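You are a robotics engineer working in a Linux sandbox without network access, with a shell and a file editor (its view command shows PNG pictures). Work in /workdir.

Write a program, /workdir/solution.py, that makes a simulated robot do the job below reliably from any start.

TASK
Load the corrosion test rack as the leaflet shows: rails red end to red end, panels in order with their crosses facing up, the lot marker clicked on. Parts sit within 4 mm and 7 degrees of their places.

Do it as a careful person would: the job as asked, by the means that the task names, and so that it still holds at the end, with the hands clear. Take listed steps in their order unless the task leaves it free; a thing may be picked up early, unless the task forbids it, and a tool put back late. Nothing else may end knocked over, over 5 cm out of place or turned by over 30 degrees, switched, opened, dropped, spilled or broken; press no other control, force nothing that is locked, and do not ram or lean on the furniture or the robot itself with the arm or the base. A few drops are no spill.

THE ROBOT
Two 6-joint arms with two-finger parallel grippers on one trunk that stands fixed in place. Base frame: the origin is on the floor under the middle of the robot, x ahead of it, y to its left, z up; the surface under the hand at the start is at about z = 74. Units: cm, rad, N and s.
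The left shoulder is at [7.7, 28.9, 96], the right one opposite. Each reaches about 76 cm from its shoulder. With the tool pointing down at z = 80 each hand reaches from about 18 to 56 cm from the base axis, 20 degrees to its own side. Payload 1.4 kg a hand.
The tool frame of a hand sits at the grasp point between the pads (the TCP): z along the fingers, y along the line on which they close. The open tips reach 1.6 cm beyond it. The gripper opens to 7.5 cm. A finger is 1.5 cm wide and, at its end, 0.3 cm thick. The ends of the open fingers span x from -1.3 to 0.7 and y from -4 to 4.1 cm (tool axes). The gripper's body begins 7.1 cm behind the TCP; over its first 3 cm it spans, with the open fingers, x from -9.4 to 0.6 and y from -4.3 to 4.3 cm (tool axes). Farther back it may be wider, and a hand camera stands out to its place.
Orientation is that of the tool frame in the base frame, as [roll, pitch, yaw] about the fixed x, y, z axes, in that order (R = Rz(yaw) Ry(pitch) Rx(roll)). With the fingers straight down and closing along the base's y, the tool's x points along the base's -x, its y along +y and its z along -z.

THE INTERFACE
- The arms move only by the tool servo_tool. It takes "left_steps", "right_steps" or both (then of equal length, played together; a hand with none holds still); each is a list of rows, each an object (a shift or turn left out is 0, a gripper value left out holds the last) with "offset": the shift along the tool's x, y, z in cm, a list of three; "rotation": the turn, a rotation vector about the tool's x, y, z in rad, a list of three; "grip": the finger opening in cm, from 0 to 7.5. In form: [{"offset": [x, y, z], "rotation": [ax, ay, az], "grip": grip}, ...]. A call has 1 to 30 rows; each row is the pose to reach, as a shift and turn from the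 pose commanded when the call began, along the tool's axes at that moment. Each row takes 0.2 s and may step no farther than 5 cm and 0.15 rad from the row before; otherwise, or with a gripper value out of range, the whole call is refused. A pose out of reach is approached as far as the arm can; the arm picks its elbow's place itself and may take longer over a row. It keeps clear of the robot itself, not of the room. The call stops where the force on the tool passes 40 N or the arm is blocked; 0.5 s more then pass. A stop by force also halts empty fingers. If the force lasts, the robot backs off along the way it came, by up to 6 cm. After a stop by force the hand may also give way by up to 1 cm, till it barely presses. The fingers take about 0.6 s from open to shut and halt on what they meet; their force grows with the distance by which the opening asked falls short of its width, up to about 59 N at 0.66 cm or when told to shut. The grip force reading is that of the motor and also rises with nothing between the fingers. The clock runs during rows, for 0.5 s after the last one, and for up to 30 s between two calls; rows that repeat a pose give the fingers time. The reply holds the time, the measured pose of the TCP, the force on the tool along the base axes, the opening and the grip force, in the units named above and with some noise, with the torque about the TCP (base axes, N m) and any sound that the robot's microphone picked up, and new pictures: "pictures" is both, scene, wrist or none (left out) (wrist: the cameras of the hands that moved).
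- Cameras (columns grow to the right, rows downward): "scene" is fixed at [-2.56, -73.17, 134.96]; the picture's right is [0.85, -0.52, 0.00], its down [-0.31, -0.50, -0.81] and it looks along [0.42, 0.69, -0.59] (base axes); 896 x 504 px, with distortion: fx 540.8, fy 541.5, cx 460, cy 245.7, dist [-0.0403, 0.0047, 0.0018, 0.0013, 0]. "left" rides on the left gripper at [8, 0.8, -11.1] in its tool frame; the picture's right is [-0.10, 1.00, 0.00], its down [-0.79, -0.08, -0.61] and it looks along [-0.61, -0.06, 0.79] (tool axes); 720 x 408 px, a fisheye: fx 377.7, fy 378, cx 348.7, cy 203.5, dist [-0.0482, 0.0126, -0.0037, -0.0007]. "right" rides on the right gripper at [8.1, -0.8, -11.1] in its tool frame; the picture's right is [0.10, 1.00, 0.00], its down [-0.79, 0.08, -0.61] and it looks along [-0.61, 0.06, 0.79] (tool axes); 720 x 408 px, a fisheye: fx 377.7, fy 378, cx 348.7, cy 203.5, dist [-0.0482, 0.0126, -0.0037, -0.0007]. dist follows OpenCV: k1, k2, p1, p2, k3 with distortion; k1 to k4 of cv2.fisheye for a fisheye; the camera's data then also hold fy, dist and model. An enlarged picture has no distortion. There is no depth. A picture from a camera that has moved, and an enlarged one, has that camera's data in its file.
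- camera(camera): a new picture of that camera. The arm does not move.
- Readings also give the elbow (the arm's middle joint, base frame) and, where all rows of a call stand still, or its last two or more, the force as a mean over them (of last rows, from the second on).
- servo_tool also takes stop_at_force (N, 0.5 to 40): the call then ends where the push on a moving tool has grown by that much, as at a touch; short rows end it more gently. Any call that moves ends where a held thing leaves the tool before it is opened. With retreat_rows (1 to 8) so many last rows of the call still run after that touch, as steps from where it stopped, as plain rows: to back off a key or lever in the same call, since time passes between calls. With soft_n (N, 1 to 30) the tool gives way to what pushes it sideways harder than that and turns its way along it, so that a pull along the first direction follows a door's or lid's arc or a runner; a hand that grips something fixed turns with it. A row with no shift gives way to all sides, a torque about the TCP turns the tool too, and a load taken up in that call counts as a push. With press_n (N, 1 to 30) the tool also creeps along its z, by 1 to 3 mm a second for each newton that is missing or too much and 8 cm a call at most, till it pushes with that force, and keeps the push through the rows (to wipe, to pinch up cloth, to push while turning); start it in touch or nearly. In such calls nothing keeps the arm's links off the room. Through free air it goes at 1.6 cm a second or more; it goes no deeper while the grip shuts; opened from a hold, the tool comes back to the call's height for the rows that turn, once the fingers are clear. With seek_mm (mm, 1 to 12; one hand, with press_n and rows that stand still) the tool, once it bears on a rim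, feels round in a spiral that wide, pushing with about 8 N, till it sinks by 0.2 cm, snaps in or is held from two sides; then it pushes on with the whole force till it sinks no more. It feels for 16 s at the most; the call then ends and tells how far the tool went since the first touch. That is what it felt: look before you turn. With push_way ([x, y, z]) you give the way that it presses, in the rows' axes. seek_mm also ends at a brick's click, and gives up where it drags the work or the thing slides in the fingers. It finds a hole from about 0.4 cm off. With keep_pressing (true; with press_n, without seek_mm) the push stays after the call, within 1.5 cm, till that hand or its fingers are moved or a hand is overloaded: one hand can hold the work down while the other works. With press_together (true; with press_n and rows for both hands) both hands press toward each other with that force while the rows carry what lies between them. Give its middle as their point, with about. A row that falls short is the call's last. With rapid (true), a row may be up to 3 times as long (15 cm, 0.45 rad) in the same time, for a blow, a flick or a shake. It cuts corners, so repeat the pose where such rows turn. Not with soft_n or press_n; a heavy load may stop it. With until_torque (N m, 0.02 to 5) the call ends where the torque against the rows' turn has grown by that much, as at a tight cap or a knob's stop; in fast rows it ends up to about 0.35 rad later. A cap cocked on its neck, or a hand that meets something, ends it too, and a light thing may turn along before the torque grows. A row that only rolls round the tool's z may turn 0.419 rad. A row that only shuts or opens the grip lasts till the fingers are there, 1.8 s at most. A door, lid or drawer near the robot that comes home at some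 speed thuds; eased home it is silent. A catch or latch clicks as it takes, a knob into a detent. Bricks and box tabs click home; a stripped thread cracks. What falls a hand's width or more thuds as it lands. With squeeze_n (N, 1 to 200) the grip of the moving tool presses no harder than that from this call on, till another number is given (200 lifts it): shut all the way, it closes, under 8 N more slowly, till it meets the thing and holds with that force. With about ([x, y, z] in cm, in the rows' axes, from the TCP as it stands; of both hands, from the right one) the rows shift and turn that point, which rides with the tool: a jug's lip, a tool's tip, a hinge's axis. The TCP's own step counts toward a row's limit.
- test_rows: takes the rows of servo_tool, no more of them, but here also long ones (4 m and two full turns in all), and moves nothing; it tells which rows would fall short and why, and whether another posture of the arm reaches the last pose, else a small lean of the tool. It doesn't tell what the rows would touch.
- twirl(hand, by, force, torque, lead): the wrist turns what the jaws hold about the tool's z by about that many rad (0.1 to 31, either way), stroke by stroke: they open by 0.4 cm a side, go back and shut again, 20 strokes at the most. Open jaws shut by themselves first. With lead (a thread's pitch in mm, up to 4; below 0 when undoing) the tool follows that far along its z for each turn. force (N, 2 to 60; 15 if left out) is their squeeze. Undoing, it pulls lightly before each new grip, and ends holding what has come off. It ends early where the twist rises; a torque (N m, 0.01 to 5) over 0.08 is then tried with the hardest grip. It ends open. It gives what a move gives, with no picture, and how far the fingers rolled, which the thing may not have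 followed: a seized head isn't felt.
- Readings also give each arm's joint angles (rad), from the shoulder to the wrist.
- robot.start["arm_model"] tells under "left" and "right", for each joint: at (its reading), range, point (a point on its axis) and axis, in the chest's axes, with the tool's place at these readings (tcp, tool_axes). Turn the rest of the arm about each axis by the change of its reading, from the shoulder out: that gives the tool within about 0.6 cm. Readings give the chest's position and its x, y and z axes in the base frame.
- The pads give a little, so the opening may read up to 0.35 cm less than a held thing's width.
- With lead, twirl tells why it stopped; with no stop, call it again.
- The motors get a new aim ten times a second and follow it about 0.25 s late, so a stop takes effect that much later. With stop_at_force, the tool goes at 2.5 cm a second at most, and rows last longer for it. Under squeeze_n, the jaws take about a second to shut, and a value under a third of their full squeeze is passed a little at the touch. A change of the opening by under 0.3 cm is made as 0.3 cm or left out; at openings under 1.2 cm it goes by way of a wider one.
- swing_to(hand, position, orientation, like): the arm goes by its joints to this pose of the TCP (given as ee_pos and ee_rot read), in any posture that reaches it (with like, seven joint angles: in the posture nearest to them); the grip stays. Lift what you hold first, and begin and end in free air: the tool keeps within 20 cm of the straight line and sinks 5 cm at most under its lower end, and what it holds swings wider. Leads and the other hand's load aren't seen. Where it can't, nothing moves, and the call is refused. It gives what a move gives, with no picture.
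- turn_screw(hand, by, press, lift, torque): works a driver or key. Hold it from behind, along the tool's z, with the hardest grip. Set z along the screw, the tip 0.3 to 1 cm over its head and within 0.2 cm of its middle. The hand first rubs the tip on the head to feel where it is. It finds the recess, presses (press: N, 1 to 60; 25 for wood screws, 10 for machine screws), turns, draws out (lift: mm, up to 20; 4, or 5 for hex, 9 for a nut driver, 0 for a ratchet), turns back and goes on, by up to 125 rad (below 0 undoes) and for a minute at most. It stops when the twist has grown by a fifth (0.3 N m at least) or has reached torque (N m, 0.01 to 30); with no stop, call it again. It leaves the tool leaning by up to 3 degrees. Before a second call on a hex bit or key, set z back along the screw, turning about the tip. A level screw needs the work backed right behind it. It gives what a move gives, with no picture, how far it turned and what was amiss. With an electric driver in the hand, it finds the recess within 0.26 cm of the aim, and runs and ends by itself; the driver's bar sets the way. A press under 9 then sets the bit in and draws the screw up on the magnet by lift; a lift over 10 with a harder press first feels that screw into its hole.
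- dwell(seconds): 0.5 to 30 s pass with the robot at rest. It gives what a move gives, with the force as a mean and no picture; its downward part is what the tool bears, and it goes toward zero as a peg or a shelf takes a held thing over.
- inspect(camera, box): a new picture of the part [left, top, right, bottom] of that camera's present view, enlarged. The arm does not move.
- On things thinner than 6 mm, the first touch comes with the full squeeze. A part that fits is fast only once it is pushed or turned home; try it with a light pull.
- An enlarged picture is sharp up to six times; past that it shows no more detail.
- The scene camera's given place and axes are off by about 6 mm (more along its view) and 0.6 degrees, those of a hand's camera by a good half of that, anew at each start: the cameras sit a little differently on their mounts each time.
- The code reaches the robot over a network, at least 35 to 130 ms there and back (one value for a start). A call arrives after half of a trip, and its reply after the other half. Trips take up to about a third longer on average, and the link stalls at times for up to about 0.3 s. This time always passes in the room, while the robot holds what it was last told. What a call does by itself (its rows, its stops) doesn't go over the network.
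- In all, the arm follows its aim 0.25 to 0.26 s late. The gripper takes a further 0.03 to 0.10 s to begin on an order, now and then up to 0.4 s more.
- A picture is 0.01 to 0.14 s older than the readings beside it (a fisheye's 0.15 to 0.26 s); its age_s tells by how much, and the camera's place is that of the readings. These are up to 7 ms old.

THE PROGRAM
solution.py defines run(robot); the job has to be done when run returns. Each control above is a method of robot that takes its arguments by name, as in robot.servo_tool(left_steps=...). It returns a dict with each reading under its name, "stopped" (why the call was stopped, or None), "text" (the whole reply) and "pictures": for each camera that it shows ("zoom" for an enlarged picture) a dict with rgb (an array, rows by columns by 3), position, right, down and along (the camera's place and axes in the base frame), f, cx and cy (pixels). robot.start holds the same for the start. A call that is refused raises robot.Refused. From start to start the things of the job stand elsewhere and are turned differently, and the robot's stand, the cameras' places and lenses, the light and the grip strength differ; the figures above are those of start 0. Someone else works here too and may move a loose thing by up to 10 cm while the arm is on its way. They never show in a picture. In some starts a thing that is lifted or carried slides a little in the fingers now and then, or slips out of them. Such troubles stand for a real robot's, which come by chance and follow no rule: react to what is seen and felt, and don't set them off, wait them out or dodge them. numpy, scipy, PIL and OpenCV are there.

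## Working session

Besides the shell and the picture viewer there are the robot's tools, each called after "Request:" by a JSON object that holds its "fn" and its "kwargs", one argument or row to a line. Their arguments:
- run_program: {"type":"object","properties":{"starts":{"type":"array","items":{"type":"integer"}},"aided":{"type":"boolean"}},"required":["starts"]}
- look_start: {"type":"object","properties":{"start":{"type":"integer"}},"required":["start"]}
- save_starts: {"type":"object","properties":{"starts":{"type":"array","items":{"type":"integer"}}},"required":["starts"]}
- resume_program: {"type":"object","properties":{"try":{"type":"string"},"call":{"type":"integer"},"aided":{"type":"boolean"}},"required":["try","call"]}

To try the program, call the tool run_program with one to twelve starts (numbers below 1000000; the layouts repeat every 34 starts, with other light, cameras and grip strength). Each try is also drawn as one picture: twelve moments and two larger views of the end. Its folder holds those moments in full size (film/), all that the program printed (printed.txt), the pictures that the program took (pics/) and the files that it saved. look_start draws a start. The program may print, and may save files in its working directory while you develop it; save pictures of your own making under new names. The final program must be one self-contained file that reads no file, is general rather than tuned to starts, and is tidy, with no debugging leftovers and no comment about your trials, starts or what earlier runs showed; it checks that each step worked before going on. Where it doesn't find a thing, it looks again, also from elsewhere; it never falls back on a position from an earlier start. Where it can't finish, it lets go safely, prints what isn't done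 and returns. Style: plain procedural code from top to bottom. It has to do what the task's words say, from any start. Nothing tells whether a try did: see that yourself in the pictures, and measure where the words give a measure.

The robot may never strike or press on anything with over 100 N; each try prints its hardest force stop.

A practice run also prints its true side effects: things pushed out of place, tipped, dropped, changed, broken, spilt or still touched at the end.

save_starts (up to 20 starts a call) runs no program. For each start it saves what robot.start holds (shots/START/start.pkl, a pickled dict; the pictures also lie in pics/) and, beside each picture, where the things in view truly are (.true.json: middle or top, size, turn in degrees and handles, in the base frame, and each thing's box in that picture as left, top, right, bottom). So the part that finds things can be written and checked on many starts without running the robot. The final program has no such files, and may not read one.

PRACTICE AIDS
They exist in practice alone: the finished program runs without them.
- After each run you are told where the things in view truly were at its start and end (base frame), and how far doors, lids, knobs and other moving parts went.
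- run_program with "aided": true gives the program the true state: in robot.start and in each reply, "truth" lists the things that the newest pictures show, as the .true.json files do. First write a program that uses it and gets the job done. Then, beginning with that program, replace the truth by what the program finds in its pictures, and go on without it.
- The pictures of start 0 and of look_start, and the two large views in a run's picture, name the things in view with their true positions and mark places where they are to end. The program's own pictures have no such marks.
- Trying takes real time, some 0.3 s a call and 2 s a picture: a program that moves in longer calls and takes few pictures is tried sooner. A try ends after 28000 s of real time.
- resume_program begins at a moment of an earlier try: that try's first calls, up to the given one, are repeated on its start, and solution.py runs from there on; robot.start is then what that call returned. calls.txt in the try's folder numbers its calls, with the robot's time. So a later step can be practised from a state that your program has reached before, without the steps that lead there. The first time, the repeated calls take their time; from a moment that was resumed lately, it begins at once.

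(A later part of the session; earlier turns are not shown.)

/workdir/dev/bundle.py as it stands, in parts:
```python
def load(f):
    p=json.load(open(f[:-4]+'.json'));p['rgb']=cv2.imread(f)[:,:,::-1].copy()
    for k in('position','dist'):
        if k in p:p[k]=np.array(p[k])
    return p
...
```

```bash
cd /workdir && grep -v "locate\|snap\|ACC" runs/018_start3/log.txt | cut -c1-190 | head -70; cat runs/018_start3/printed.txt | head -20
```

```text
   1.4 grip left 2.5 None op 2.46 F [-0.4  0.   0.9] 0.0
   1.4 mount left 2.5 [0.75] [  7.96   1.08 -11.19]
   3.0 grip left 7.5 None op 7.45 F [-0.2  0.5  0.5] 0.1
   3.0 mount left 7.5 [0.83] [  7.92   1.08 -11.1 ]
   4.8 grip right 2.5 None op 2.49 F [-0.1 -1.1 -0.6] 0.1
   4.8 mount right 2.5 [0.73] [  7.99  -0.58 -11.41]
   6.7 grip right 7.5 None op 7.5 F [-0.5  0.2  0.3] 0.1
   6.7 mount right 7.5 [0.8] [  8.07  -0.59 -11.6 ]
   6.7 board [0.67, 0.39] [ 48.86 -15.34  75.2 ] [-0.   -0.    0.01]
   6.7 leaflet 0.71 [23.86 -0.82 -1.16] [ 0.    0.   -0.14]
  13.6   servo left 18 F [1.6 3.3 1.2] op 7.45 lag [-0.05  0.14  0.   -0.07  0.34  0.13]
  16.4   servo right 10 F [-1.5  2.7 -0.8] op 7.5 lag [ 0.03 -0.05 -0.01 -0.02 -0.07  0.22]
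  16.4  zoom scene 0.69 [ 0.08  0.14 -0.01]
  16.4  zoom scene 0.67 [0.07 0.1  0.01]
  16.4  zoom scene 0.65 [ 0.1   0.13 -0.07]
  16.4    holder zinc 0.77 True
  16.4    holder copper 0.75 True
  16.4    holder black 0.6 True
  16.4    holder blue 0.79 True
  16.4    holder yellow 0.92 True
  16.4    holder green 0.95 True
  16.4    guess base 0.92 [35.93 -7.5  75.18] [-0.  0.  1.] edges 0.79 colours 0.91
  16.4    guess base 0.88 [35.93 -7.5  75.18] [-0.  0.  1.] edges 0.79 colours 0.91
  16.4    guess base 0.71 [ 27.79 -11.43  74.  ] [ 0. -0.  1.] edges 0.3 colours 0.66
  16.4    guess first rail 0.78 [ 41.36 -15.42  75.18] [0. 0. 1.] edges 0.68 colours 0.9
  16.4    guess first rail 0.77 [ 60.39 -15.19  75.2 ] [-0. -0.  1.] edges 0.79 colours 0.99
  16.4    guess first rail 0.66 [32.57 -9.3  74.  ] [-0. -0.  1.] edges 0.25 colours 0.64
  16.4    guess second rail 0.78 [ 41.36 -15.42  75.18] [0. 0. 1.] edges 0.68 colours 0.9
  16.4    guess second rail 0.66 [32.26 -9.75 74.  ] [0. 0. 1.] edges 0.24 colours 0.63
  16.4    guess second rail 0.62 [32.2  -9.73 74.  ] [0. 0. 1.] edges 0.24 colours 0.64
  16.4    guess marker 0.71 [ 43.42 -39.94  76.1 ] [-0.02  1.   -0.  ] edges 0.72 colours 0.76
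  16.4    guess marker 0.7 [ 43.42 -39.94  76.1 ] [ 0.02 -1.    0.  ] edges 0.72 colours 0.75
  16.4    guess marker 0.69 [ 43.15 -40.47  76.5 ] [-0. -0.  1.] edges 0.39 colours 0.51
  16.4    marks zinc [None, None, None, None]
  16.4    marks zinc [None, 0.201, None, 0.002]
  16.4    marks zinc [None, None, None, None]
  16.4    marks zinc [None, 0.421, None, 0.015]
  16.4    marks zinc [None, None, None, None]
  16.4    marks zinc [None, 0.412, None, 0.017]
  16.4    marks copper [None, 0.004, None, 0.005]
  16.4    marks copper [None, None, None, None]
  16.4    marks copper [None, None, None, None]
  16.4    marks copper [None, None, None, None]
  16.4    marks copper [None, 0.005, None, 0.007]
  16.4    marks copper [None, 0.005, None, 0.009]
  16.4    marks black [None, None, None, None]
  16.4    marks black [None, None, None, None]
  16.4    marks black [None, None, None, None]
  16.4    marks black [None, 0.783, None, 0.006]
  16.4    marks black [None, None, None, None]
  16.4    marks black [None, 0.832, None, 0.023]
  16.4    marks blue [None, 0.224, None, 0.006]
  16.4    marks blue [None, None, None, None]
  16.4    marks blue [None, None, None, None]
  16.4    marks blue [None, None, None, None]
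  16.4    marks blue [None, 0.331, None, 0.011]
  16.4    marks blue [None, 0.326, None, 0.015]
  16.4    marks yellow [None, None, None, None]
  16.4    marks yellow [None, None, None, None]
  16.4    marks yellow [None, None, None, None]
  16.4    marks yellow [None, 0.002, None, 0.004]
  16.4    marks yellow [None, None, None, None]
  16.4    marks yellow [None, 0.004, None, 0.004]
  16.4    marks green [None, 0.231, None, 0.005]
  16.4    marks green [None, None, None, None]
  16.4    marks green [None, None, None, None]
  16.4    marks green [None, None, None, None]
  16.4    marks green [None, 0.258, None, 0.007]
  16.4    marks green [None, 0.242, None, 0.006]
  16.4    marks marker [None, None]
setback first rail the first rail is not where it was
setback first rail no clear way for the right hand
setback first rail there is no way to bring the first rail to its place
setback first rail there is no way to bring the first rail to its place
setback first rail there is no way to bring the first rail to its place
setback first rail there is no way to bring the first rail to its place
setback first rail no clear way for the right hand
setback first rail there is no way to bring the first rail to its place
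Stopped: there is no way to bring the first rail to its place. Not done: first rail, second rail, zinc, copper, black, blue, yellow, green, marker.
```

```bash
cd /workdir && cat src/50_vision.py src/60_find.py
```

```text
# ---------------------------------------------------------------- fitting the model to pictures

def given_pose(picture):
    left, _, right = np.linalg.svd(np.array([picture['right'], picture['down'], picture['along']]).T)
    pose = frame(picture['position'])
    pose[:3, :3] = left @ right
    return pose


def robot_bodies():
    """The robot as it hides things from a camera."""
    bodies = [dict(name='robot', shape=shape('chest'), pose=np.eye(4), camera='')]
    for hand in HANDS:
        tool, opening = tool_pose(hand), ARMS[hand]['opening']
        bodies.append(dict(name=hand + ' fingers', shape=shape('fingers', round(opening, 2)), pose=tool, camera=hand))
        bodies.append(dict(name='robot', shape=shape('palm', round(opening, 1)), pose=tool, camera=hand))
        joints = [arm_axis(hand) - 10 * Z, *forward(hand, solve(hand, tool)[0])[1][:4], apply(tool, [(-TOOL_OFFSET, 0, -12)])[0]]
        for a, b, length, radius in zip(joints, joints[1:], (10, 26, 25, 7, 5), (5, 5, 4.5, 4.5, 3.5)):
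            way = unit(b - a)
            pose = from_axes(unit(np.cross(way, (1, 2, 3))), way, a)
            bodies.append(dict(name='robot', shape=shape('link', length, radius), pose=pose, camera=hand))
    return bodies


def make_view(camera, picture, pose):
    rgb = np.ascontiguousarray(picture['rgb'])
    zoomed = not picture.get('model')
    return dict(camera=camera, rgb=rgb, smooth=cv2.GaussianBlur(rgb.astype(np.float32), (0, 0), 0.7), size=np.array(rgb.shape[1::-1]),
                focal=np.array([picture['f'], picture.get('fy', picture['f'])]),
                centre=np.array([picture['cx'], picture['cy']]) - 0.5 * zoomed,
                dist=np.zeros(5) if zoomed else np.array(picture['dist'], float),
                fisheye=picture.get('model') == 'fisheye', pose=pose, given=given_pose(picture), robot=robot_bodies(), maps={}, located=False)


def project(view, points):
    """The pixels of points; those that the lens cannot show land far outside the picture."""
    x, y, z = np.moveaxis((points - view['pose'][:3, 3]) @ view['pose'][:3, :3], -1, 0)
    k, radius = view['dist'], np.maximum(np.hypot(x, y), 1e-9)
    angle = np.arctan2(radius, z)
    if view['fisheye']:
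        scale = angle * np.polyval([*k[::-1], 1], angle ** 2) / radius
        x, y = x * scale, y * scale
    else:
        x, y = x / np.maximum(z, 1e-3), y / np.maximum(z, 1e-3)
        r2 = x * x + y * y
        scale = np.polyval([k[4], k[1], k[0], 1], r2)
        x, y = x * scale + 2 * k[2] * x * y + k[3] * (r2 + 2 * x * x), y * scale + k[2] * (r2 + 2 * y * y) + 2 * k[3] * x * y
    pixels = np.stack([x, y], -1) * view['focal'] + view['centre']
    pixels[angle > (0.9 if k.any() and not view['fisheye'] else 1.3)] = -1e4
    return pixels


def rays_of(view, pixels):
    flat = (np.asarray(pixels, float) - view['centre']) / view['focal']
    undistort = cv2.fisheye.undistortPoints if view['fisheye'] else cv2.undistortPoints
    flat = undistort(flat.reshape(-1, 1, 2), np.eye(3), view['dist'])[:, 0]
    return unit(np.column_stack([flat, np.ones(len(flat))])) @ view['pose'][:3, :3].T


def inside(view, pixels, rim=3):
    return ((pixels > rim) & (pixels < view['size'] - 1 - rim)).all(-1)


def sample(image, pixels):
    columns = np.clip(np.rint(pixels[..., 0]), 0, image.shape[1] - 1).astype(int)
    return image[np.clip(np.rint(pixels[..., 1]), 0, image.shape[0] - 1).astype(int), columns]


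def cast(origin, rays, bodies):
    """For each ray the first hit: its depth, the normal and paint there, and the number of the body."""
    depth, normal = np.full(len(rays), 1e9), np.zeros((len(rays), 3))
    paint, owner = np.full(len(rays), '', 'U6'), np.full(len(rays), -1)
    for number, body in enumerate(bodies):
        turn = body['pose'][:3, :3]
        start, ways = (origin - body['pose'][:3, 3]) @ turn, rays @ turn
        for solid in body['shape']['solids']:
            middle, planes = solid['middle'] - start, solid['planes']
            along = ways @ middle
            near = np.nonzero((middle @ middle - along * along < solid['radius'] ** 2) & (along > -solid['radius']))[0]
            if len(near):
                slope = ways[near] @ planes[:, :3].T
                cross = -(planes[:, 3] + planes[:, :3] @ start) / np.where(np.abs(slope) < 1e-9, 1e-9, slope)
                entry = np.where(slope <= -1e-9, cross, -1e9)
                face, entry = entry.argmax(1), entry.max(1)
                hit = (entry < np.where(slope > -1e-9, cross, 1e9).min(1)) & (entry > 0) & (entry < depth[near])
                near = near[hit]
                depth[near], normal[near], paint[near], owner[near] = entry[hit], planes[face[hit], :3] @ turn.T, solid['paint'], number
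    return depth, normal, paint, owner


def scene_of(view, movers=()):
    """All bodies in a view, beginning with the movers."""
    names = [body['name'] for body in movers]
    return list(movers) + [body for body in list(THINGS.values()) + view['robot'] if body['name'] not in names]


def visible_edges(view, movers):
    """Points on the movers' edges that show in a view, the edges' normals in the picture, and their owners."""
    origin, bodies, focal = view['pose'][:3, 3], scene_of(view, movers), view['focal'][0]
    points = np.vstack([apply(body['pose'], body['shape']['points']) for body in movers])
    ways = np.vstack([body['shape']['ways'] @ body['pose'][:3, :3].T for body in movers])
    owners = np.concatenate([np.full(len(body['shape']['points']), k) for k, body in enumerate(movers)])
    rays, depth = unit(points - origin), norm(points - origin, axis=1)
    aside = np.cross(rays, ways)
    keep = np.nonzero(inside(view, project(view, points)) & (norm(aside, axis=1) > 0.15))[0]
    if len(keep) > 2500:
        keep = keep[RANDOM.uniform(size=len(keep)) < np.maximum(focal / depth[keep] / 15, 2500 / len(keep))]
    keep = keep[cast(origin, rays[keep], bodies)[0] > depth[keep] - 0.03]
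    a, b = (cast(origin, unit(rays[keep] + s * unit(aside[keep]) / focal), bodies) for s in (1.5, -1.5))
    differs = (a[2] != b[2]) | ((a[1] * b[1]).sum(1) < 0.85) | (np.abs(a[0] - b[0]) > 0.5 + depth[keep] * 15 / focal)
    keep = keep[differs & (np.minimum(a[0], b[0]) > depth[keep] * (1 - 8 / focal) - 0.1)]
    along = unit(project(view, points[keep] + 0.01 * ways[keep]) - project(view, points[keep]))
    return points[keep], along[:, ::-1] * [-1, 1], owners[keep]


def edge_map(view, blur):
    """How near each pixel is to an edge, for twelve directions of the edge's normal."""
    if blur not in view['maps']:
        light = np.log(cv2.GaussianBlur(view['smooth'], (0, 0), max(0.5, blur / 4)) + 40)
        gx, gy = cv2.Sobel(light, cv2.CV_32F, 1, 0) / 8, cv2.Sobel(light, cv2.CV_32F, 0, 1) / 8
        xx, xy, yy = (np.einsum('ijk,ijk->ij', a, b) for a, b in ((gx, gx), (gx, gy), (gy, gy)))
        shrink, layers = max(1, int(blur // 2)), []
        if shrink > 2:
            xx, xy, yy = (cv2.resize(a, None, fx=0.5, fy=0.5, interpolation=cv2.INTER_AREA) for a in (xx, xy, yy))
        for angle in np.arange(12) * np.pi / 12:
            across = (xx + yy) / 2 + (xx - yy) * float(np.cos(2 * angle) / 2) + xy * float(np.sin(2 * angle))
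            edge = np.maximum(np.sqrt(np.abs(across)) - 2.5 * np.sqrt(np.abs(xx + yy - across)), 0) ** 2
            edge = cv2.resize(edge / (edge + 0.0004), (view['size'] // shrink).tolist(), interpolation=cv2.INTER_AREA)
            layers.append(cv2.convertScaleAbs(cv2.GaussianBlur(edge, (0, 0), blur / shrink), alpha=255))
        view['maps'][blur] = np.array(layers)
    return view['maps'][blur]


def edge_score(view, blur, pixels, normals):
    layers = edge_map(view, blur)
    limit = np.array(layers.shape[:0:-1], np.float32)
    cells = np.clip((pixels + 0.5) * (limit / view['size']).astype(np.float32), 0, limit - 1).astype(np.int16)
    return layers[np.rint(np.arctan2(normals[..., 1], normals[..., 0]) * 12 / np.pi).astype(int) % 12, cells[..., 1], cells[..., 0]]


def edge_peaks(view, pixels, normals, reach):
    """Along each normal: where the picture's edges lie, and how clear they are."""
    steps, profile = np.arange(-reach - 2, reach + 3), 0
    for aside in range(-2, 3):
        spots = ((pixels + aside * normals[:, ::-1] * [-1, 1])[:, None] + steps[:, None] * normals[:, None]).astype(np.float32)
        profile = profile + cv2.remap(view['smooth'], spots, None, cv2.INTER_LINEAR, borderMode=cv2.BORDER_REPLICATE) / 5
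    slope = norm(profile[:, 2:] - profile[:, :-2], axis=2)
    before, here, after = slope[:, :-2], slope[:, 1:-1], slope[:, 2:]
    contrast, peak = (here / (profile[:, 2:-2].mean(2) + 40)) ** 2, (here > before) & (here >= after)
    places = steps[2:-2] + peak * 0.5 * (before - after) / np.minimum(before - 2 * here + after, -1e-6)
    return places, peak * contrast / (contrast + 0.0036)


def pixel_motion(view, points, pivot):
    """The pixels of points, and how they move with a shift and a turn about the pivot."""
    pixels = project(view, points)
    by_shift = np.stack([(project(view, points + 1e-3 * axis) - pixels) / 1e-3 for axis in (X, Y, Z)], -1)
    return pixels, np.concatenate([by_shift, np.cross((points - pivot)[:, None], by_shift)], -1)


def about(pivot, change):
    return moved(frame(pivot), change) @ frame(-pivot)


def coarse_search(view, points, normals, pivot, doubt):
    """The likeliest change within the doubt, from random tries on ever sharper edge maps."""
    some = RANDOM.permutation(len(points))[:400]
    pixels, motion = (values.astype(np.float32) for values in pixel_motion(view, points[some], pivot))
    across = np.einsum('ni,nij->nj', normals[some], motion)
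    spread = np.sqrt(np.einsum('ni,ij,nj->n', across, doubt, across).mean())
    tries = RANDOM.multivariate_normal(np.zeros(6), doubt, int(np.clip(250 * spread, 500, 5000)))
    tries[0] = 0
    for blur in (12, 8, 5, 3, 2):
        if blur < max(0.8 * spread, 2.5):
            scores = in_parts(lambda part: edge_score(view, blur, pixels + np.tensordot(part, motion, (1, 2)), normals[some]).mean(1),
                              tries.astype(np.float32))
            best = tries[np.argsort(-scores * (1 - 0.004 * np.einsum('ni,ij,nj->n', tries, inv(doubt), tries)))[:40]]
            near = inv(across.T @ across / len(some) / (0.35 * blur) ** 2 + 4 * inv(doubt))
            tries = np.vstack([best, np.repeat(best, 40, 0) + RANDOM.multivariate_normal(np.zeros(6), (near + near.T) / 2, 1600)])
    return tries[0]


def fit(views, movers, pivot, doubt, search=True):
    """The motion that lays the movers' edges on those in the views.

    Also gives, for each mover, the share of its edges that were found and how many points showed,
    and the doubt (a covariance of shift and turn about the pivot) that is left."""
    change, counts, found = np.zeros(6), np.zeros(len(movers)), np.zeros(len(movers))
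    seen = [(view, *visible_edges(view, movers)) for view in views]
    seen = [entry for entry in seen if len(entry[1]) > 5]
    if not seen:
        return np.eye(4), found, counts, doubt
    if search:
        change = coarse_search(*seen[0][:3], pivot, doubt)
    for width in (3, 2, 1.4, 1):
        terms = []
        for view, points, normals, owners in seen:
            pixels, motion = pixel_motion(view, apply(about(pivot, change), points), pivot + change[:3])
            reach = width * (1 if view['dist'].any() else np.sqrt(width))
            terms.append((np.einsum('ni,nij->nj', normals, motion), *edge_peaks(view, pixels, normals, int(3 * reach + 1)), reach, owners))
        step = np.zeros(6)
        for _ in range(4):
            normal, found = 15 * inv(doubt), np.zeros(len(movers))
            pull = -normal @ change
            for across, places, clarity, reach, owners in terms:
                match = clarity * np.exp(-0.5 * ((places - (across @ step)[:, None]) / reach) ** 2)
                total = match.sum(1)
                normal = normal + across.T * (total / (total + 0.2)) @ across
                pull = pull + across.T @ ((match * places).sum(1) / (total + 0.2))
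                found += np.bincount(owners, match.max(1), len(movers))
            step = np.linalg.solve(normal, pull)
        change = change + step
    counts = sum(np.bincount(entry[3], minlength=len(movers)) for entry in seen)
    return about(pivot, change), found / np.maximum(counts, 1), counts, 15 * inv(normal)


def doubt_of(shifts, turns, axes=np.eye(4)):
    """A covariance of shift and turn, from deviations along the axes of a pose."""
    turn = np.kron(np.eye(2), axes[:3, :3])
    return turn @ np.diag(np.concatenate([shifts * np.ones(3), turns * np.ones(3)]) ** 2) @ turn.T


# ---------------------------------------------------------------- finding things

# Colours as the mean and spread of log(R/G), log(B/G) and the log of the brightest channel.
COLOURS = (('wood', 0.12, -0.25, 5.5, 0.04, 0.05, 0.17), ('wood', 0.02, -0.2, 5.58, 0.025, 0.05, 0.02),
           ('pale', 0.06, -0.1, 5.2, 0.045, 0.06, 0.25), ('pale', 0.0, 0.0, 5.3, 0.035, 0.045, 0.3),
           ('dark', 0.04, -0.05, 4.3, 0.06, 0.1, 0.28), ('red', 0.85, -0.02, 5.35, 0.25, 0.1, 0.3),
           ('orange', 0.53, -0.56, 5.3, 0.13, 0.17, 0.25), ('yellow', 0.2, -0.85, 5.3, 0.07, 0.25, 0.2),
           ('green', -0.28, -0.46, 5.0, 0.14, 0.12, 0.3), ('blue', -0.18, 0.36, 5.3, 0.1, 0.14, 0.35))
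PAINTS = {'wood': ['wood'], 'white': ['pale'], 'grey': ['pale', 'dark'], 'red': ['red'], 'orange': ['orange'],
          'zinc': ['pale'], 'copper': ['orange'], 'black': ['dark'], 'blue': ['blue'], 'yellow': ['yellow'],
          'green': ['green'], 'paper': ['pale'], 'table': ['blue']}
# For each kind: the middle of its telling colour, and the ways it can rest (a turn and the height of its origin).
KEY_POINTS = {'base': (-11, 0, 2.9), 'rail': (-8.6, 0, 2.2), 'panel': (0, 0, 3.75), 'marker': (0, 0, 0)}
RESTS = {'base': [(0 * X, 0)],
         'rail': [(0 * X, 0), (np.pi / 2 * X, 0.4), (-np.pi / 2 * X, 0.4)],
         'panel': [(np.pi / 2 * Y, 0.15), (0 * X, 0)],
         'marker': [(np.pi / 2 * Y, 0.9), (0 * X, 1.3)]}


def kind_of(name):
    return 'rail' if name in RAILS else 'panel' if name in PANELS else name


def new_thing(name, pose):
    return dict(name=name, kind=kind_of(name), shape=shape(kind_of(name)), pose=pose, hand=None, seated=False, votes=0.0, sure=False)


def is_seated(name):
    return name in THINGS and THINGS[name]['seated']


def colour_numbers(rgb):
    red, green, blue = np.moveaxis(np.log(rgb.astype(np.float32) + 12), -1, 0)
    values = (red - green, blue - green, np.maximum(np.maximum(red, green), blue))
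    costs = [sum(((value - row[1 + k]) / row[4 + k]) ** 2 + 2 * float(np.log(row[4 + k])) for k, value in enumerate(values))
             for row in COLOURS]
    return np.argmin(costs, 0).astype(np.uint8)


def painted(view, paint):
    """Which pixels have the colour of a paint."""
    if 'colours' not in view:
        view['colours'] = in_parts(colour_numbers, view['smooth'], 60)
< truncated lines 268-297 >
...w, thing, points, normals)
        right += [sample(painted(view, paint), pixels[seen & (paints == paint)]) for paint in set(paints)]
    right = np.concatenate(right)
    return right.sum() / max(len(right), 1), len(right)


def ground(points):
    """The height of the board or the table under points."""
    local = apply(inv(THINGS['board']['pose']), points)
    return np.where((np.abs(local[..., 0]) < 16) & (np.abs(local[..., 1]) < 35), BOARD_Z, TABLE_Z)


def on_plane(view, pixels, height):
    rays, origin = rays_of(view, pixels), view['pose'][:3, 3]
    return origin + rays * ((height - origin[2]) / np.minimum(rays[:, 2], -1e-3))[:, None]


def pixel_grid(view, step):
    return np.stack(np.meshgrid(*(np.arange(step // 2, size, step) for size in view['size'])), -1)


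def evidence(view, paints):
    """How far off the known things are in each pixel, and for each paint how strongly a pixel speaks for
    a new thing: fully where it has that colour unaccounted for, by half where something known has it too."""
    grid, bodies = pixel_grid(view, 3), scene_of(view)
    depth, _, paint, owner = cast(view['pose'][:3, 3], rays_of(view, grid.reshape(-1, 2)), bodies)
    paint = np.where(paint == 'coat', np.array([body['name'] for body in bodies])[owner], paint)
    local = apply(inv(THINGS['board']['pose']), on_plane(view, grid.reshape(-1, 2), BOARD_Z))
    paint = np.where(owner < 0, np.where((np.abs(local[:, :2]) > (32, 52)).any(1), 'paper', 'table'), paint)

    def enlarged(values):
        return cv2.resize(values.reshape(grid.shape[:2]).astype(np.float32), view['size'].tolist(), interpolation=cv2.INTER_NEAREST)

    maps = {'depth': enlarged(depth)}
    for own in paints:
        alike = [other for other in PAINTS if set(PAINTS[other]) & set(PAINTS[own])] + ['dark', 'paper']
        maps[own] = painted(view, own) * (1 - 0.5 * cv2.dilate(enlarged(np.isin(paint, alike)), np.ones((3, 3)))).astype(np.float16)
    return maps


def colour_scores(views, evidences, thing, poses):
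    """How well each pose of a thing accounts for the colours in the views, for the worst of its paints."""
    points, normals, paints = spots_of(thing)
    places, normals = apply(poses, points), normals @ np.swapaxes(poses[:, :3, :3], 1, 2)
    credit, weight = ({paint: 0 for paint in set(paints)} for _ in range(2))
    for view, maps in zip(views, evidences):
        pixels, rays = project(view, places), places - view['pose'][:3, 3]
        seen = inside(view, pixels) & ((normals * unit(rays)).sum(-1) < -0.1) & (sample(maps['depth'], pixels) > norm(rays, axis=-1) - 1)
        for paint in credit:
            own = paints == paint
            credit[paint] += (seen[:, own] * sample(maps[paint], pixels[:, own])).mean(1, dtype=float)
            weight[paint] += seen[:, own].mean(1)
    return np.prod([(credit[paint] + 0.02) / (weight[paint] + 0.08) for paint in credit], 0) ** (1 / len(credit))


def guesses(views, thing):
    """Resting poses of a thing that would account for colours that nothing else does, the best first."""
    paints = spots_of(thing)[2]
    key_paint, key = 'red' if 'red' in paints else paints[0], KEY_POINTS[thing['kind']]
    evidences, found = [evidence(view, set(paints)) for view in views], []
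    offsets = np.array([(0, 0, 0)] + [(r * np.cos(a), r * np.sin(a), 0) for r in (0.4, 1.0) for a in np.arange(5) * 1.257 + r])
    for view, maps in zip(views, evidences):
        blobs = cv2.morphologyEx((maps[key_paint] > 0.9).astype(np.uint8), cv2.MORPH_OPEN, np.ones((3, 3)))
        _, _, stats, middles = cv2.connectedComponentsWithStats(blobs)
        for blob in np.argsort(-stats[1:, 4])[:5] + 1:
            for turn, height in RESTS[thing['kind']]:
                poses = frame(turn=np.radians(np.arange(0, 360, 3))[:, None] * Z) @ frame(height * Z, turn)
                keys = apply(poses, [key])[:, 0]
                for floor in (BOARD_Z, TABLE_Z):
                    anchor = on_plane(view, middles[[blob]], floor + keys[0, 2])[0]
                    tries = (frame(anchor - keys + offsets[:, None]) @ poses).reshape(-1, 4, 4)
                    tries = tries[ground(apply(tries, [thing['shape']['points'].mean(0)]))[:, 0] == floor]
                    if len(tries):
                        tries = tries[np.argsort(-in_parts(lambda part: colour_scores([view], [maps], thing, part), tries))[:60]]
                        found.append(tries[colour_scores(views, evidences, thing, tries).argmax()])
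    if thing['kind'] == 'rail':
        found += [THINGS['board']['pose'] @ frame(x * X, turn * Z) for x in RAIL_HOLDERS for turn in (np.pi / 2, -np.pi / 2)]
    scores = colour_scores(views, evidences, thing, np.array(found)) if found else []
    return [(scores[k], found[k]) for k in np.argsort(scores)[::-1] if scores[k] > 0.4]


def adjust(views, thing, shift, turn, tilt=0.002):
    """Fits a resting thing to views, within a doubt; returns the share of its edges that were found, and how many points showed."""
    group = [thing] + [dict(part, pose=thing['pose'] @ part['seat']) for part in THINGS.values() if part['seated'] and thing['kind'] == 'base']
    doubt = doubt_of(np.array([shift, shift, max(0.03, 3 * tilt)]), np.array([tilt, tilt, turn]))
    motion, found, counts, _ = fit(views, group, middle_of(thing), doubt)
    thing['pose'] = motion @ thing['pose']
    return found @ counts / max(counts.sum(), 25), counts.sum()


def sharpest_first(views, thing):
    """The views that show a thing, beginning with the one that shows most of it."""
    points, normals, _ = spots_of(thing)
    worth = [showing(view, thing, points, normals)[1].sum() ** 2 * min(view['focal'][0] / norm((view['pose'] - thing['pose'])[:3, 3]), 25)
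             for view in views]
    return [views[k] for k in np.argsort(worth)[::-1] if worth[k] > 0]


def spot(name, views):
    """Searches views for a thing that lies loose, and enters it if it is there."""
    THINGS.pop(name, None)
    tried, best = [], (0, None)
    for _, pose in guesses(views, new_thing(name, None)):
        if len(tried) < (3 if best[1] else 6) and not any(apart(pose, other)[0] < 0.7 and apart(pose, other)[1] < 0.08 for other in tried):
            tried.append(pose)
            thing = new_thing(name, pose)
            useful = sharpest_first(views, thing)[:3]
            turn = {'marker': 0.3, 'panel': 0.12}.get(thing['kind'], 0.04)
            adjust(useful, thing, 0.4, turn)
            edges = adjust(useful, thing, 0.15, turn / 2)[0]
            if 0.25 < edges < 0.58 and not best[1]:
                tilted = dict(thing)
                adjust(useful, tilted, 0.4, turn, 0.15)
                tilted_edges = adjust(useful, tilted, 0.2, turn / 2, 0.06)[0]
                if tilted_edges > edges + 0.12:
                    thing, edges = tilted, tilted_edges
            colours, count = paint_share(useful, thing) if useful else (0, 0)
            colours *= min(1, count / 40)
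            log('   guess', name, _, thing['pose'][:3, 3], thing['pose'][:3, 2], 'edges', edges, 'colours', colours)  #DBG
            taken = any(norm(middle_of(other) - middle_of(thing)) < 0.7 for other in THINGS.values() if other['kind'] == thing['kind'])
            if edges > 0.5 and colours > 0.55 and edges + colours / 2 > best[0] and not taken:
                best = (edges + colours / 2, thing)
    if best[1]:
        THINGS[name] = best[1]
    return bool(best[1])


def spot_in_holders(views):
    """Enters the panels that stand in the holders of the board or in the slots of the rack."""
    missing = [name for name in PANELS if name not in THINGS]
    poses = [THINGS['board']['pose'] @ frame((x, y, 0)) for x, y in PANEL_HOLDERS]
    if 'base' in THINGS and all(is_seated(name) for name in RAILS):
        poses += [THINGS['base']['pose'] @ seat_pose(name) @ frame(turn=-SAG * Y) for name in PANELS]
    poses = [pose for pose in poses if all(apart(pose, thing['pose'])[0] > 2 for thing in THINGS.values())]
    if missing and poses:
        shares = np.array([[paint_share(views, new_thing(name, pose)) for pose in poses] for name in missing])
        shares = shares[..., 0] * np.minimum(shares[..., 1] / 30, 1)
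        for row, column in zip(*linear_sum_assignment(-shares)):
            thing = new_thing(missing[row], poses[column])
            useful = sharpest_first(views, thing)[:3]
            if shares[row, column] > 0.5 and adjust(useful, dict(thing), 0.15, 0.02, 0.02)[0] > 0.45:
                THINGS[missing[row]] = thing
            log('   holder', missing[row], shares[row, column], missing[row] in THINGS)  #DBG


def line_contrast(view, thing, points, across, normals):
    """How clearly a thin line runs through points on a thing; None if the view cannot tell."""
    pixels, seen = showing(view, thing, points, normals)
    sideways = project(view, apply(thing['pose'], points + across)) - pixels
    along = unit(project(view, apply(thing['pose'], points + 0.1 * np.cross(across, normals))) - pixels)
    seen &= np.abs(along[:, 0] * sideways[:, 1] - along[:, 1] * sideways[:, 0]) > 1.8
    if seen.sum() < 6:
        return None
    spots = pixels[seen, None] + np.linspace(-1.6, 1.6, 17)[:, None] * sideways[seen, None]
    light = np.log(cv2.remap(view['smooth'], spots.astype(np.float32), None, cv2.INTER_LINEAR).sum(-1) + 30)
    ridge = np.median(light[:, 5:-5] - (light[:, :-10] + light[:, 10:]) / 2, 0)
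    return max(-ridge.min(), ridge.max() if thing['kind'] == 'panel' else 0)


def read_marks(views, thing):
    """Turns the model of a panel or of the marker round where its cross or groove says so."""
    if thing['kind'] == 'marker':
        normals = in_plane(np.arange(32) * np.pi / 16, np.full(32, np.pi / 2))
        lines, turns = (0.89 * normals - 0.2 * Z, np.tile(0.16 * Z, (32, 1)), normals), [np.eye(4), frame(turn=np.pi * X)]
    elif thing['kind'] == 'panel':
        arms = np.array([(0, y * t, 1.875 * t) for y in (-1.2, 1.2) for t in np.linspace(-0.9, 0.9, 10)])
        lines = (arms + (0.15, 0, 4.78), 0.3 * unit(np.cross(arms, X)), np.tile(X, (20, 1)))
        turns = [np.eye(4), frame(turn=np.pi * Z), frame(7.5 * Z, np.pi * X), frame(7.5 * Z, np.pi * Y)]
    else:
        return
    votes = thing['votes'] + np.zeros(len(turns))
    for view in views:
        contrasts = [line_contrast(view, dict(thing, pose=thing['pose'] @ turn), *lines) for turn in turns]
        log('   marks', thing['name'], [c and round(float(c), 3) for c in contrasts])  #DBG
        votes += [0 if contrast is None else np.clip((contrast - 0.04) / 0.03, -1, 2) for contrast in contrasts]
    upright = [0.5 * (thing['kind'] == 'panel') * (thing['pose'] @ turn)[2, 2] for turn in turns]
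    best = int(np.argmax(votes + upright))
    thing['pose'], thing['votes'] = thing['pose'] @ turns[best], votes[np.arange(len(turns)) ^ best]
    thing['sure'] = -np.diff(np.sort(votes + upright)[::-1])[0] > 0.8
    if thing['hand']:
        thing['hold'], thing['grasp'] = thing['hold'] @ turns[best], inv(turns[best]) @ thing['grasp']


def align_camera(view, doubt, pivot=None, still=None):
    """Corrects a view's pose by the things that stand still; returns how well they match."""
    still = still or [thing for thing in THINGS.values() if not thing['hand'] and thing['kind'] != 'leaflet']
    for shrink in (1, 9):
        motion, found, counts, _ = fit([view], still, view['pose'][:3, 3] if pivot is None else pivot, doubt / shrink)
        for body in [view] + [body for body in view['robot'] if body['camera'] == view['camera']]:
            body['pose'] = inv(motion) @ body['pose']
    return found @ counts / max(counts.sum(), 200)


def outline_scores(views, maps, face, rim, poses):
    """How well each pose has a face on the colour that the maps show, and the rim around it off that colour."""
    scores = 0
    for view, colour in zip(views, maps):
        for points, sign in ((face, 1), (rim, -1)):
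            pixels = project(view, apply(poses, points))
            scores = scores + sign * (sample(colour, pixels) * inside(view, pixels)).sum(1)
    return scores


def spot_board(views):
    """Finds the board by its wood colour, then by its edges and holders."""
    face = np.array([(x, y, 0) for x in np.linspace(-14.5, 14.5, 7) for y in np.linspace(-33.5, 33.5, 13)])
    rim = [(x, y, 0) for x in np.linspace(-17.5, 17.5, 9) for y in (-37, 37)]
    rim = np.array(rim + [(x, y, 0) for x in (-18, 18) for y in np.linspace(-35, 35, 15)])
    maps = [cv2.GaussianBlur(painted(view, 'wood') - 0.8 * painted(view, 'table'), (0, 0), 3) * (2 - view['fisheye']) for view in views]
    tries = RANDOM.uniform((20, -45, -np.pi / 2), (70, 45, np.pi / 2), (6000, 3))
    for noise in (3, 1.5, 0.7, 0.3, 0.15):
        scores = in_parts(lambda part: outline_scores(views, maps, face, rim, part), frame(tries * (1, 1, 0) + BOARD_Z * Z, tries * Z))
        best = tries[np.argsort(-scores)[:20]]
        tries = np.repeat(best, 40, 0) + RANDOM.normal(size=(800, 3)) * (noise, noise, noise / 30)
    results = []
    for half_turn in (0, np.pi):
        THINGS['board'] = new_thing('board', frame((*best[0, :2], BOARD_Z), (best[0, 2] + half_turn) * Z))
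        adjust(views[:1], THINGS['board'], 1.0, 0.03)
        matches = [align_camera(dict(view, camera=None), doubt_of(0.8, 0.04 if view['fisheye'] else 0.012)) for view in views]
        results.append((np.mean(sorted(matches)[-2:]), THINGS.pop('board')))
    match, board = max(results, key=lambda result: result[0])
    log('board', [round(float(result[0]), 2) for result in results], board['pose'][:3, 3], turn_of(board['pose']))  #DBG
    if match > 0.5:
        THINGS['board'] = new_thing('board', frame((*board['pose'][:2, 3], BOARD_Z), turn_of(board['pose']) * Z))
    return match > 0.5


def spot_leaflet(views):
    """Finds where the leaflet stands, so that the arms keep clear of it."""
    face = np.array([(0.551 * z, y, z) for z in np.linspace(0.7, 25.8, 8) for y in np.linspace(-20.3, 20.3, 12)])
    rim = np.array([(0.551 * z, y, z) for z in np.linspace(0, 20, 8) for y in (-22, 22)] + [(-1, y, 0) for y in np.linspace(-20, 20, 20)])
    maps = [cv2.GaussianBlur(painted(view, 'paper') - 1.0 * (painted(view, 'table') | painted(view, 'wood')), (0, 0), 2) for view in views]
    tries = RANDOM.uniform((16, -20, -0.35), (32, 20, 0.35), (3000, 3))
    for noise in (1.5, 0.7, 0.3, 0.15):
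        poses = THINGS['board']['pose'] @ frame(tries * (1, 1, 0) + (TABLE_Z - BOARD_Z) * Z, tries * Z)
        best = np.argsort(-in_parts(lambda part: outline_scores(views, maps, face, rim, part), poses))[:20]
        tries = np.repeat(tries[best], 30, 0) + RANDOM.normal(size=(600, 3)) * (noise, noise, noise / 20)
    THINGS['leaflet'] = new_thing('leaflet', poses[best[0]])
    match = [adjust(views, THINGS['leaflet'], shift, shift / 25)[0] for shift in (1.0, 0.4)][-1]
    log('leaflet', match, (inv(THINGS['board']['pose']) @ THINGS['leaflet']['pose'])[:3, 3], turn_of(THINGS['leaflet']['pose']))  #DBG
    return match > 0.45
```

```bash
cd /workdir && grep -v "ACC\|marks\|guess\|THING" runs/018_start3/log.txt | cut -c1-190 | sed -n '25,85p'
```

```text
  16.4    holder copper 0.75 True
  16.4    holder black 0.6 True
  16.4    holder blue 0.79 True
  16.4    holder yellow 0.92 True
  16.4    holder green 0.95 True
  16.4 STEP first rail pick right 2.72 0.8 [ 0.26  0.   -0.97 -8.65  0.    2.64]
  38.8 grip right 2.6 None op 2.63 F [ 1.2 -1.5  0.3] 0.0
  45.3   servo right 28 F [-5.9 -0.8 -0.3] op 2.63 lag [-0.04  0.11  0.08 -0.08 -0.14 -0.15]
  46.7   servo right 3 F [-2.1  0.3  2.1] op 2.63 lag [-0.02  0.11  0.33  0.03 -0.06 -0.14]
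  46.7  locate right 0.77 [-0.88  1.65 -0.09 -1.53 -1.1  -0.06]
  46.7  snap 5 look right cpu 24.24 wall 84.28
  46.7   match first rail edges 0.77 0.77 315 colours 0.94 49 [-0.01  0.   -0.   -0.01 -0.   -0.  ]
  49.0   servo right 5 F [-1.6  0.6  0.8] op 2.63 lag [ 0.04  0.09  0.09  0.01 -0.26 -0.12]
  49.0  locate right 0.76 [-0.12  0.03 -0.04 -0.01 -0.02  0.04]
  49.0  snap 6 look right cpu 24.53 wall 87.11
  49.0   match first rail edges 0.78 0.78 280 colours 0.91 46 [-0.    0.   -0.   -0.02 -0.   -0.06]
  50.6   servo right 2 F [-5.3 -1.1 -0.3] op 2.63 lag [ 0.05  0.06  0.06 -0.01  0.11  0.04]
  52.0   servo right 3 F [ 1.1  0.7 -0.4] op 2.63 lag [-0.09  0.02  0.   -0.    0.11 -0.06]
  53.4   servo right 3 F [-4.  -0.1  0. ] op 2.63 lag [0.04 0.06 0.02 0.   0.   0.03]
  54.8   servo right 3 F [-0.7  1.7  1.2] op 2.63 lag [ 0.04 -0.05  0.08  0.01 -0.11  0.01]
  56.2   servo right 3 F [-0.4 -0.6  1.6] op 2.63 lag [ 0.04 -0.03  0.14  0.02 -0.16 -0.1 ]
  56.2  locate right 0.77 [ 0.    0.01  0.05  0.06 -0.15  0.06]
  56.2  snap 7 look right cpu 24.86 wall 95.09
  56.2   match first rail edges 0.75 0.75 226 colours 0.81 43 [-0.01  0.   -0.   -0.01 -0.    0.  ]
  57.5   servo right 1 F [-3.4 -0.1  0.9] op 2.63 lag [ 0.02 -0.02  0.06 -0.05  0.13 -0.05]
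  57.5 closing first rail [  0.    -0.49   0.1  -10.9   -0.05   2.87]
  59.5 grip right 0 None op 0.73 F [-0.8 -1.1  0.4] 56.7
  62.0   servo right 10 F [-1.9 -0.3 -1.1] op 0.0 lag [-0.07 -0.02 -0.29 -0.02  0.41  0.03] TEXT stopped in row 11 (right hand): the held thing left the tool; the commanded pose is now the m
  62.0 SETBACK the first rail is not where it was
  68.5   servo right 28 F [ 1.  -2.1  0.8] op 0.0 lag [ 0.01  0.17  0.21 -0.03  0.31  0.19]
  69.5   servo right 1 F [-0.3 -1.3 -1.2] op 0.0 lag [ 0.02  0.17  0.2  -0.03  0.31  0.19]
  69.5  locate scene 0.78 
  69.5  snap 8 look scene cpu 25.28 wall 111.5
  69.5 search ['first rail'] [ 60.03 -15.14  78.2 ]
  69.5  zoom scene 0.75 [ 0.13  0.09 -0.07]
  69.5  snap 9 zoom scene cpu 25.48 wall 112.6
  69.5 SETBACK no clear way for the right hand
  69.5  locate scene 0.77 
  69.5  snap 10 look scene cpu 25.69 wall 113.72
  69.5 search ['first rail'] [ 60.03 -15.14  78.2 ]
  69.5  zoom scene 0.75 [ 0.14  0.08 -0.07]
  69.5  snap 11 zoom scene cpu 25.89 wall 114.78
  76.5   servo right 25 F [2.1 2.4 1. ] op 0.0 lag [-0.03 -0.01 -0.08 -0.01  0.45  0.03]
  76.5  locate right 0.77 [-0.11 -0.31 -0.02 -0.55 -0.37  0.26]
  76.5  snap 12 look right cpu 26.08 wall 120.46
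  76.5 SETBACK there is no way to bring the first rail to its place
  90.1   servo right 25 F [ 1.2 -2.6  1.1] op 0.0 lag [-0.01 -0.11  0.21 -0.31  0.3   0.15]
  90.1  locate scene 0.77 
  90.1  snap 13 look scene cpu 33.87 wall 140.2
  90.1 search ['first rail'] [ 58.02 -15.49  78.2 ]
  90.1  zoom scene 0.76 [ 0.14  0.08 -0.08]
  90.1  snap 14 zoom scene cpu 34.11 wall 141.3
  97.2   servo right 28 F [-4.6 -0.8  0.5] op 0.0 lag [-0.11  0.18  0.13  0.21  0.4  -0.17]
  97.2  locate right 0.72 [ 0.09  0.09  0.07 -0.06  0.21  0.04]
  97.2  snap 15 look right cpu 34.31 wall 147.48
  97.2   match first rail edges 0.69 0.75 1226 colours 0.91 347 [-0.05 -0.01  0.02  0.01 -0.03 -0.11]
  97.2 SETBACK there is no way to bring the first rail to its place
 105.0   servo right 28 F [-0.2 -0.2  0. ] op 0.0 lag [ 0.06 -0.04  0.19 -0.15  0.35  0.  ]
 105.0  locate scene 0.77 
 105.0  snap 16 look scene cpu 35.75 wall 155.04
 105.0 search ['first rail'] [ 57.97 -15.49  78.2 ]
```

```bash
cd /workdir && ./sm 018 3:7 3:12 3:14 3:15; python3 - <<'E'
import pickle,numpy as np
np.set_printoptions(precision=2,suppress=True)
d=pickle.load(open('runs/018_start3/s016.pkl','rb'))
print(d['state']['lost']['pose'])
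E
```

```text
[[ -0.02   0.    -1.    59.78]
 [  1.     0.    -0.02 -15.5 ]
 [  0.    -1.    -0.    75.64]
 [  0.     0.     0.     1.  ]]
```

View /workdir/my/m.png

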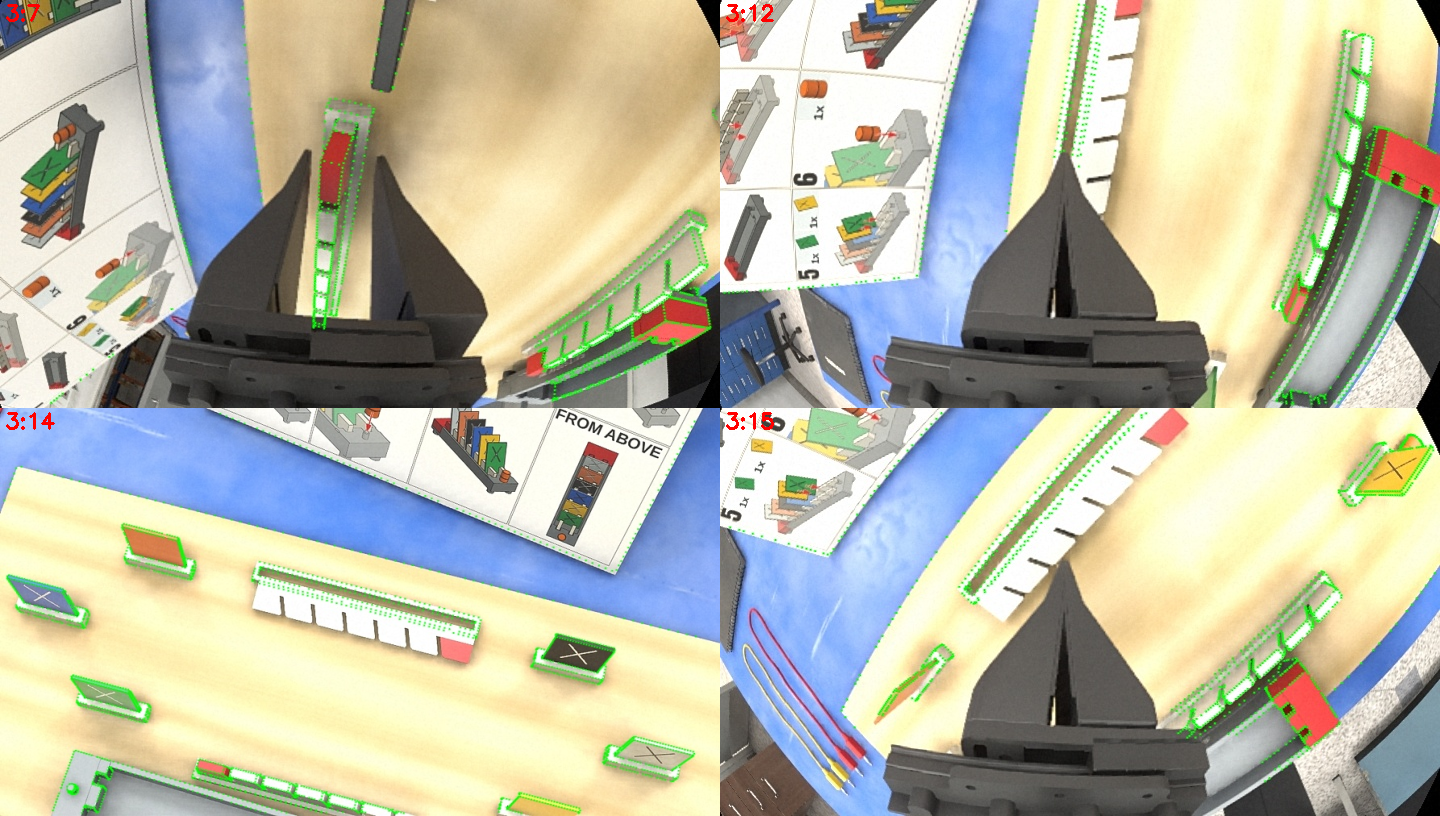

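```bash
cd /workdir && cat dev/t10.py dev/ld.py dev/rs.py dev/ed.py; ls shots | wc -l; ./lg 016_start29 'STEP\|SETBACK' 130 | head -30
```

```text
exec(open('/workdir/dev/lib.py').read())
def desc(st,name):
    t=''
    if 'grasp' in st:
        g=st['grasp'];t='%s%d'%({.3:'f',.8:'f',5:'e',3:'t',1.8:'',6.55:''}[st['width']],round(np.degrees(np.arccos(-g[2,2]))))
        if 'lean' in st and name in RAILS and st['lean'][1,2]:t+='~%d'%abs(np.degrees(st['lean'][1,2]))
    return {'pick':st['hand'][0].upper(),'place':'','rest':'_','hand over':'>'}[st['do']]+t
for s in map(int,sys.argv[1:]):
    t0=time.time();st=pickle.load(open(f'shots/{s}/start.pkl','rb'));setup(st);STATE['setbacks']=0
    for n,t in load_truth(s).items():THINGS[n]=new_thing(n,t['pose'])
    THINGS['marker']['pose']=frame(THINGS['marker']['pose'][:3,3],RANDOM.uniform(0,6.3)*Z)@frame(turn=np.pi/2*Y)
    out=[]
    for name in ('base',)*(not base_is_steady())+RAILS+PANELS+('marker',):
        th=THINGS[name];txt='';goals=steady_poses() if name=='base' else THINGS['base']['pose']@seats_of(name)
        for k in range(8):
            p=plan(name,goals)
            if p is None:txt+='!!!';th.update(pose=goals[0],hand=None,seated=True);break
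            txt+=desc(p,name)
            if k==0:c=p['cost']
            if p['do']=='pick':th.update(hand=p['hand'],hold=inv(p['grasp']),width=p['width']);ARMS[p['hand']]['opening']=p['width']
            elif p['do']=='hand over':th.update(hand=OTHER[p['hand']],hold=inv(p['grasp']),width=p['width']);ARMS[th['hand']]['opening']=p['width']
            else:
                if name=='base':txt+='base%.1f'%apart(th['pose'],p['goal'])[0]
                th.update(hand=None,pose=p['goal'],seated=p['do']=='place' and name!='base')
                if p['do']=='place':break
        out.append(txt)
    print(s,*out,'%.0fs'%(time.time()-t0),flush=True)
exec(open('/workdir/dev/lib.py').read())
def load_snap(run,n):
    d=pickle.load(open(glob.glob(f'/workdir/runs/{run}*/s{n:03d}.pkl')[0],'rb'))
    ARMS.clear();ARMS.update(d['arms']);THINGS.clear();STATE['setbacks']=0
    for k,t in d['things'].items():THINGS[k]=dict(t,shape=shape(t['kind']))
    v=d['view'];v['rgb']=cv2.imdecode(d['png'],1);v.update(smooth=cv2.GaussianBlur(v['rgb'].astype(np.float32),(0,0),.7),maps={},robot=robot_bodies())
    return v
def restore(robot, run, n):
    import glob
    d = _pk.load(open(glob.glob(f'/workdir/runs/{run}*/s{n:03d}.pkl')[0], 'rb'))
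    ARMS.clear(); ARMS.update(d['arms']); THINGS.clear(); STATE.update(d.get('state', {})); STATE.update(robot=robot, setbacks=0)
    for k, t in d['things'].items(): THINGS[k] = dict(t, shape=shape(t['kind']))
def sub(f,a,b):
    f='/workdir/src/'+[n for n in __import__('os').listdir('/workdir/src') if n.startswith(f)][0]
    s=open(f).read();assert s.count(a)==1,(f,s.count(a),a);open(f,'w').write(s.replace(a,b))
def func(f,name,new):
    import re
    f='/workdir/src/'+[n for n in __import__('os').listdir('/workdir/src') if n.startswith(f)][0]
    s=open(f).read();m=re.search(r'^def %s\(.*?(?=^\S|\Z)'%name,s[:0]+s,re.S|re.M)
    a=m.start();m2=re.search(r'^\S',s[a+4:][s[a+4:].index('\n'):],re.M)
    b=a+4+s[a+4:].index('\n')+m2.start() if m2 else len(s)
    open(f,'w').write(s[:a]+(new.strip('\n')+('\n\n\n' if m2 else '\n') if new else '')+s[b:])
34
  39.3 STEP first rail pick right 8.68 3.0 [ 0.   -1.    0.   -2.98  1.36  1.5 ]
 116.6 STEP first rail hand over right 6.36 0.8 [ 0.5   0.   -0.87  5.66  0.    2.56]
 175.1 STEP first rail place left 1.38 None 
 208.4 SETBACK the first rail did not go in
 208.4 STEP first rail place left 1.52 None 
 238.4 STEP second rail pick right 0.88 0.8 [ 0.    0.   -1.    6.01  0.    2.66]
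 276.8 STEP second rail place right 0.39 None 
 313.4 STEP zinc pick right 0.61 0.3 [ 0.    0.5  -0.87  0.   -0.35  7.01]
 342.6 STEP zinc place right 0.26 None 
 369.9 STEP copper pick left 0.71 0.3 [ 0.    0.   -1.    0.    0.    7.11]
 405.2 STEP copper place left 0.25 None 
 442.1 STEP black pick right 0.64 0.3 [ 0.    0.5  -0.87  0.   -0.35  7.01]
 475.0 STEP black place right 0.18 None 
 510.9 STEP blue pick left 0.39 0.3 [ 0.    0.26 -0.97  0.   -0.18  7.09]
 544.7 STEP blue place left 0.17 None 
 572.5 STEP yellow pick right 0.45 0.3 [ 0.    0.26 -0.97  0.   -0.18  7.09]
 610.7 STEP yellow place right 0.25 None 
 638.3 STEP green pick left 0.47 0.3 [ 0.    0.5  -0.87  0.   -0.35  7.01]
 671.7 STEP green place left 0.17 None 
 700.6 STEP marker pick right 0.88 1.8 [ 0.88  0.   -0.47 -0.98  0.    0.67]
 735.8 STEP marker place right 0.21 None 
 767.3 STEP press right 3 0.17
```

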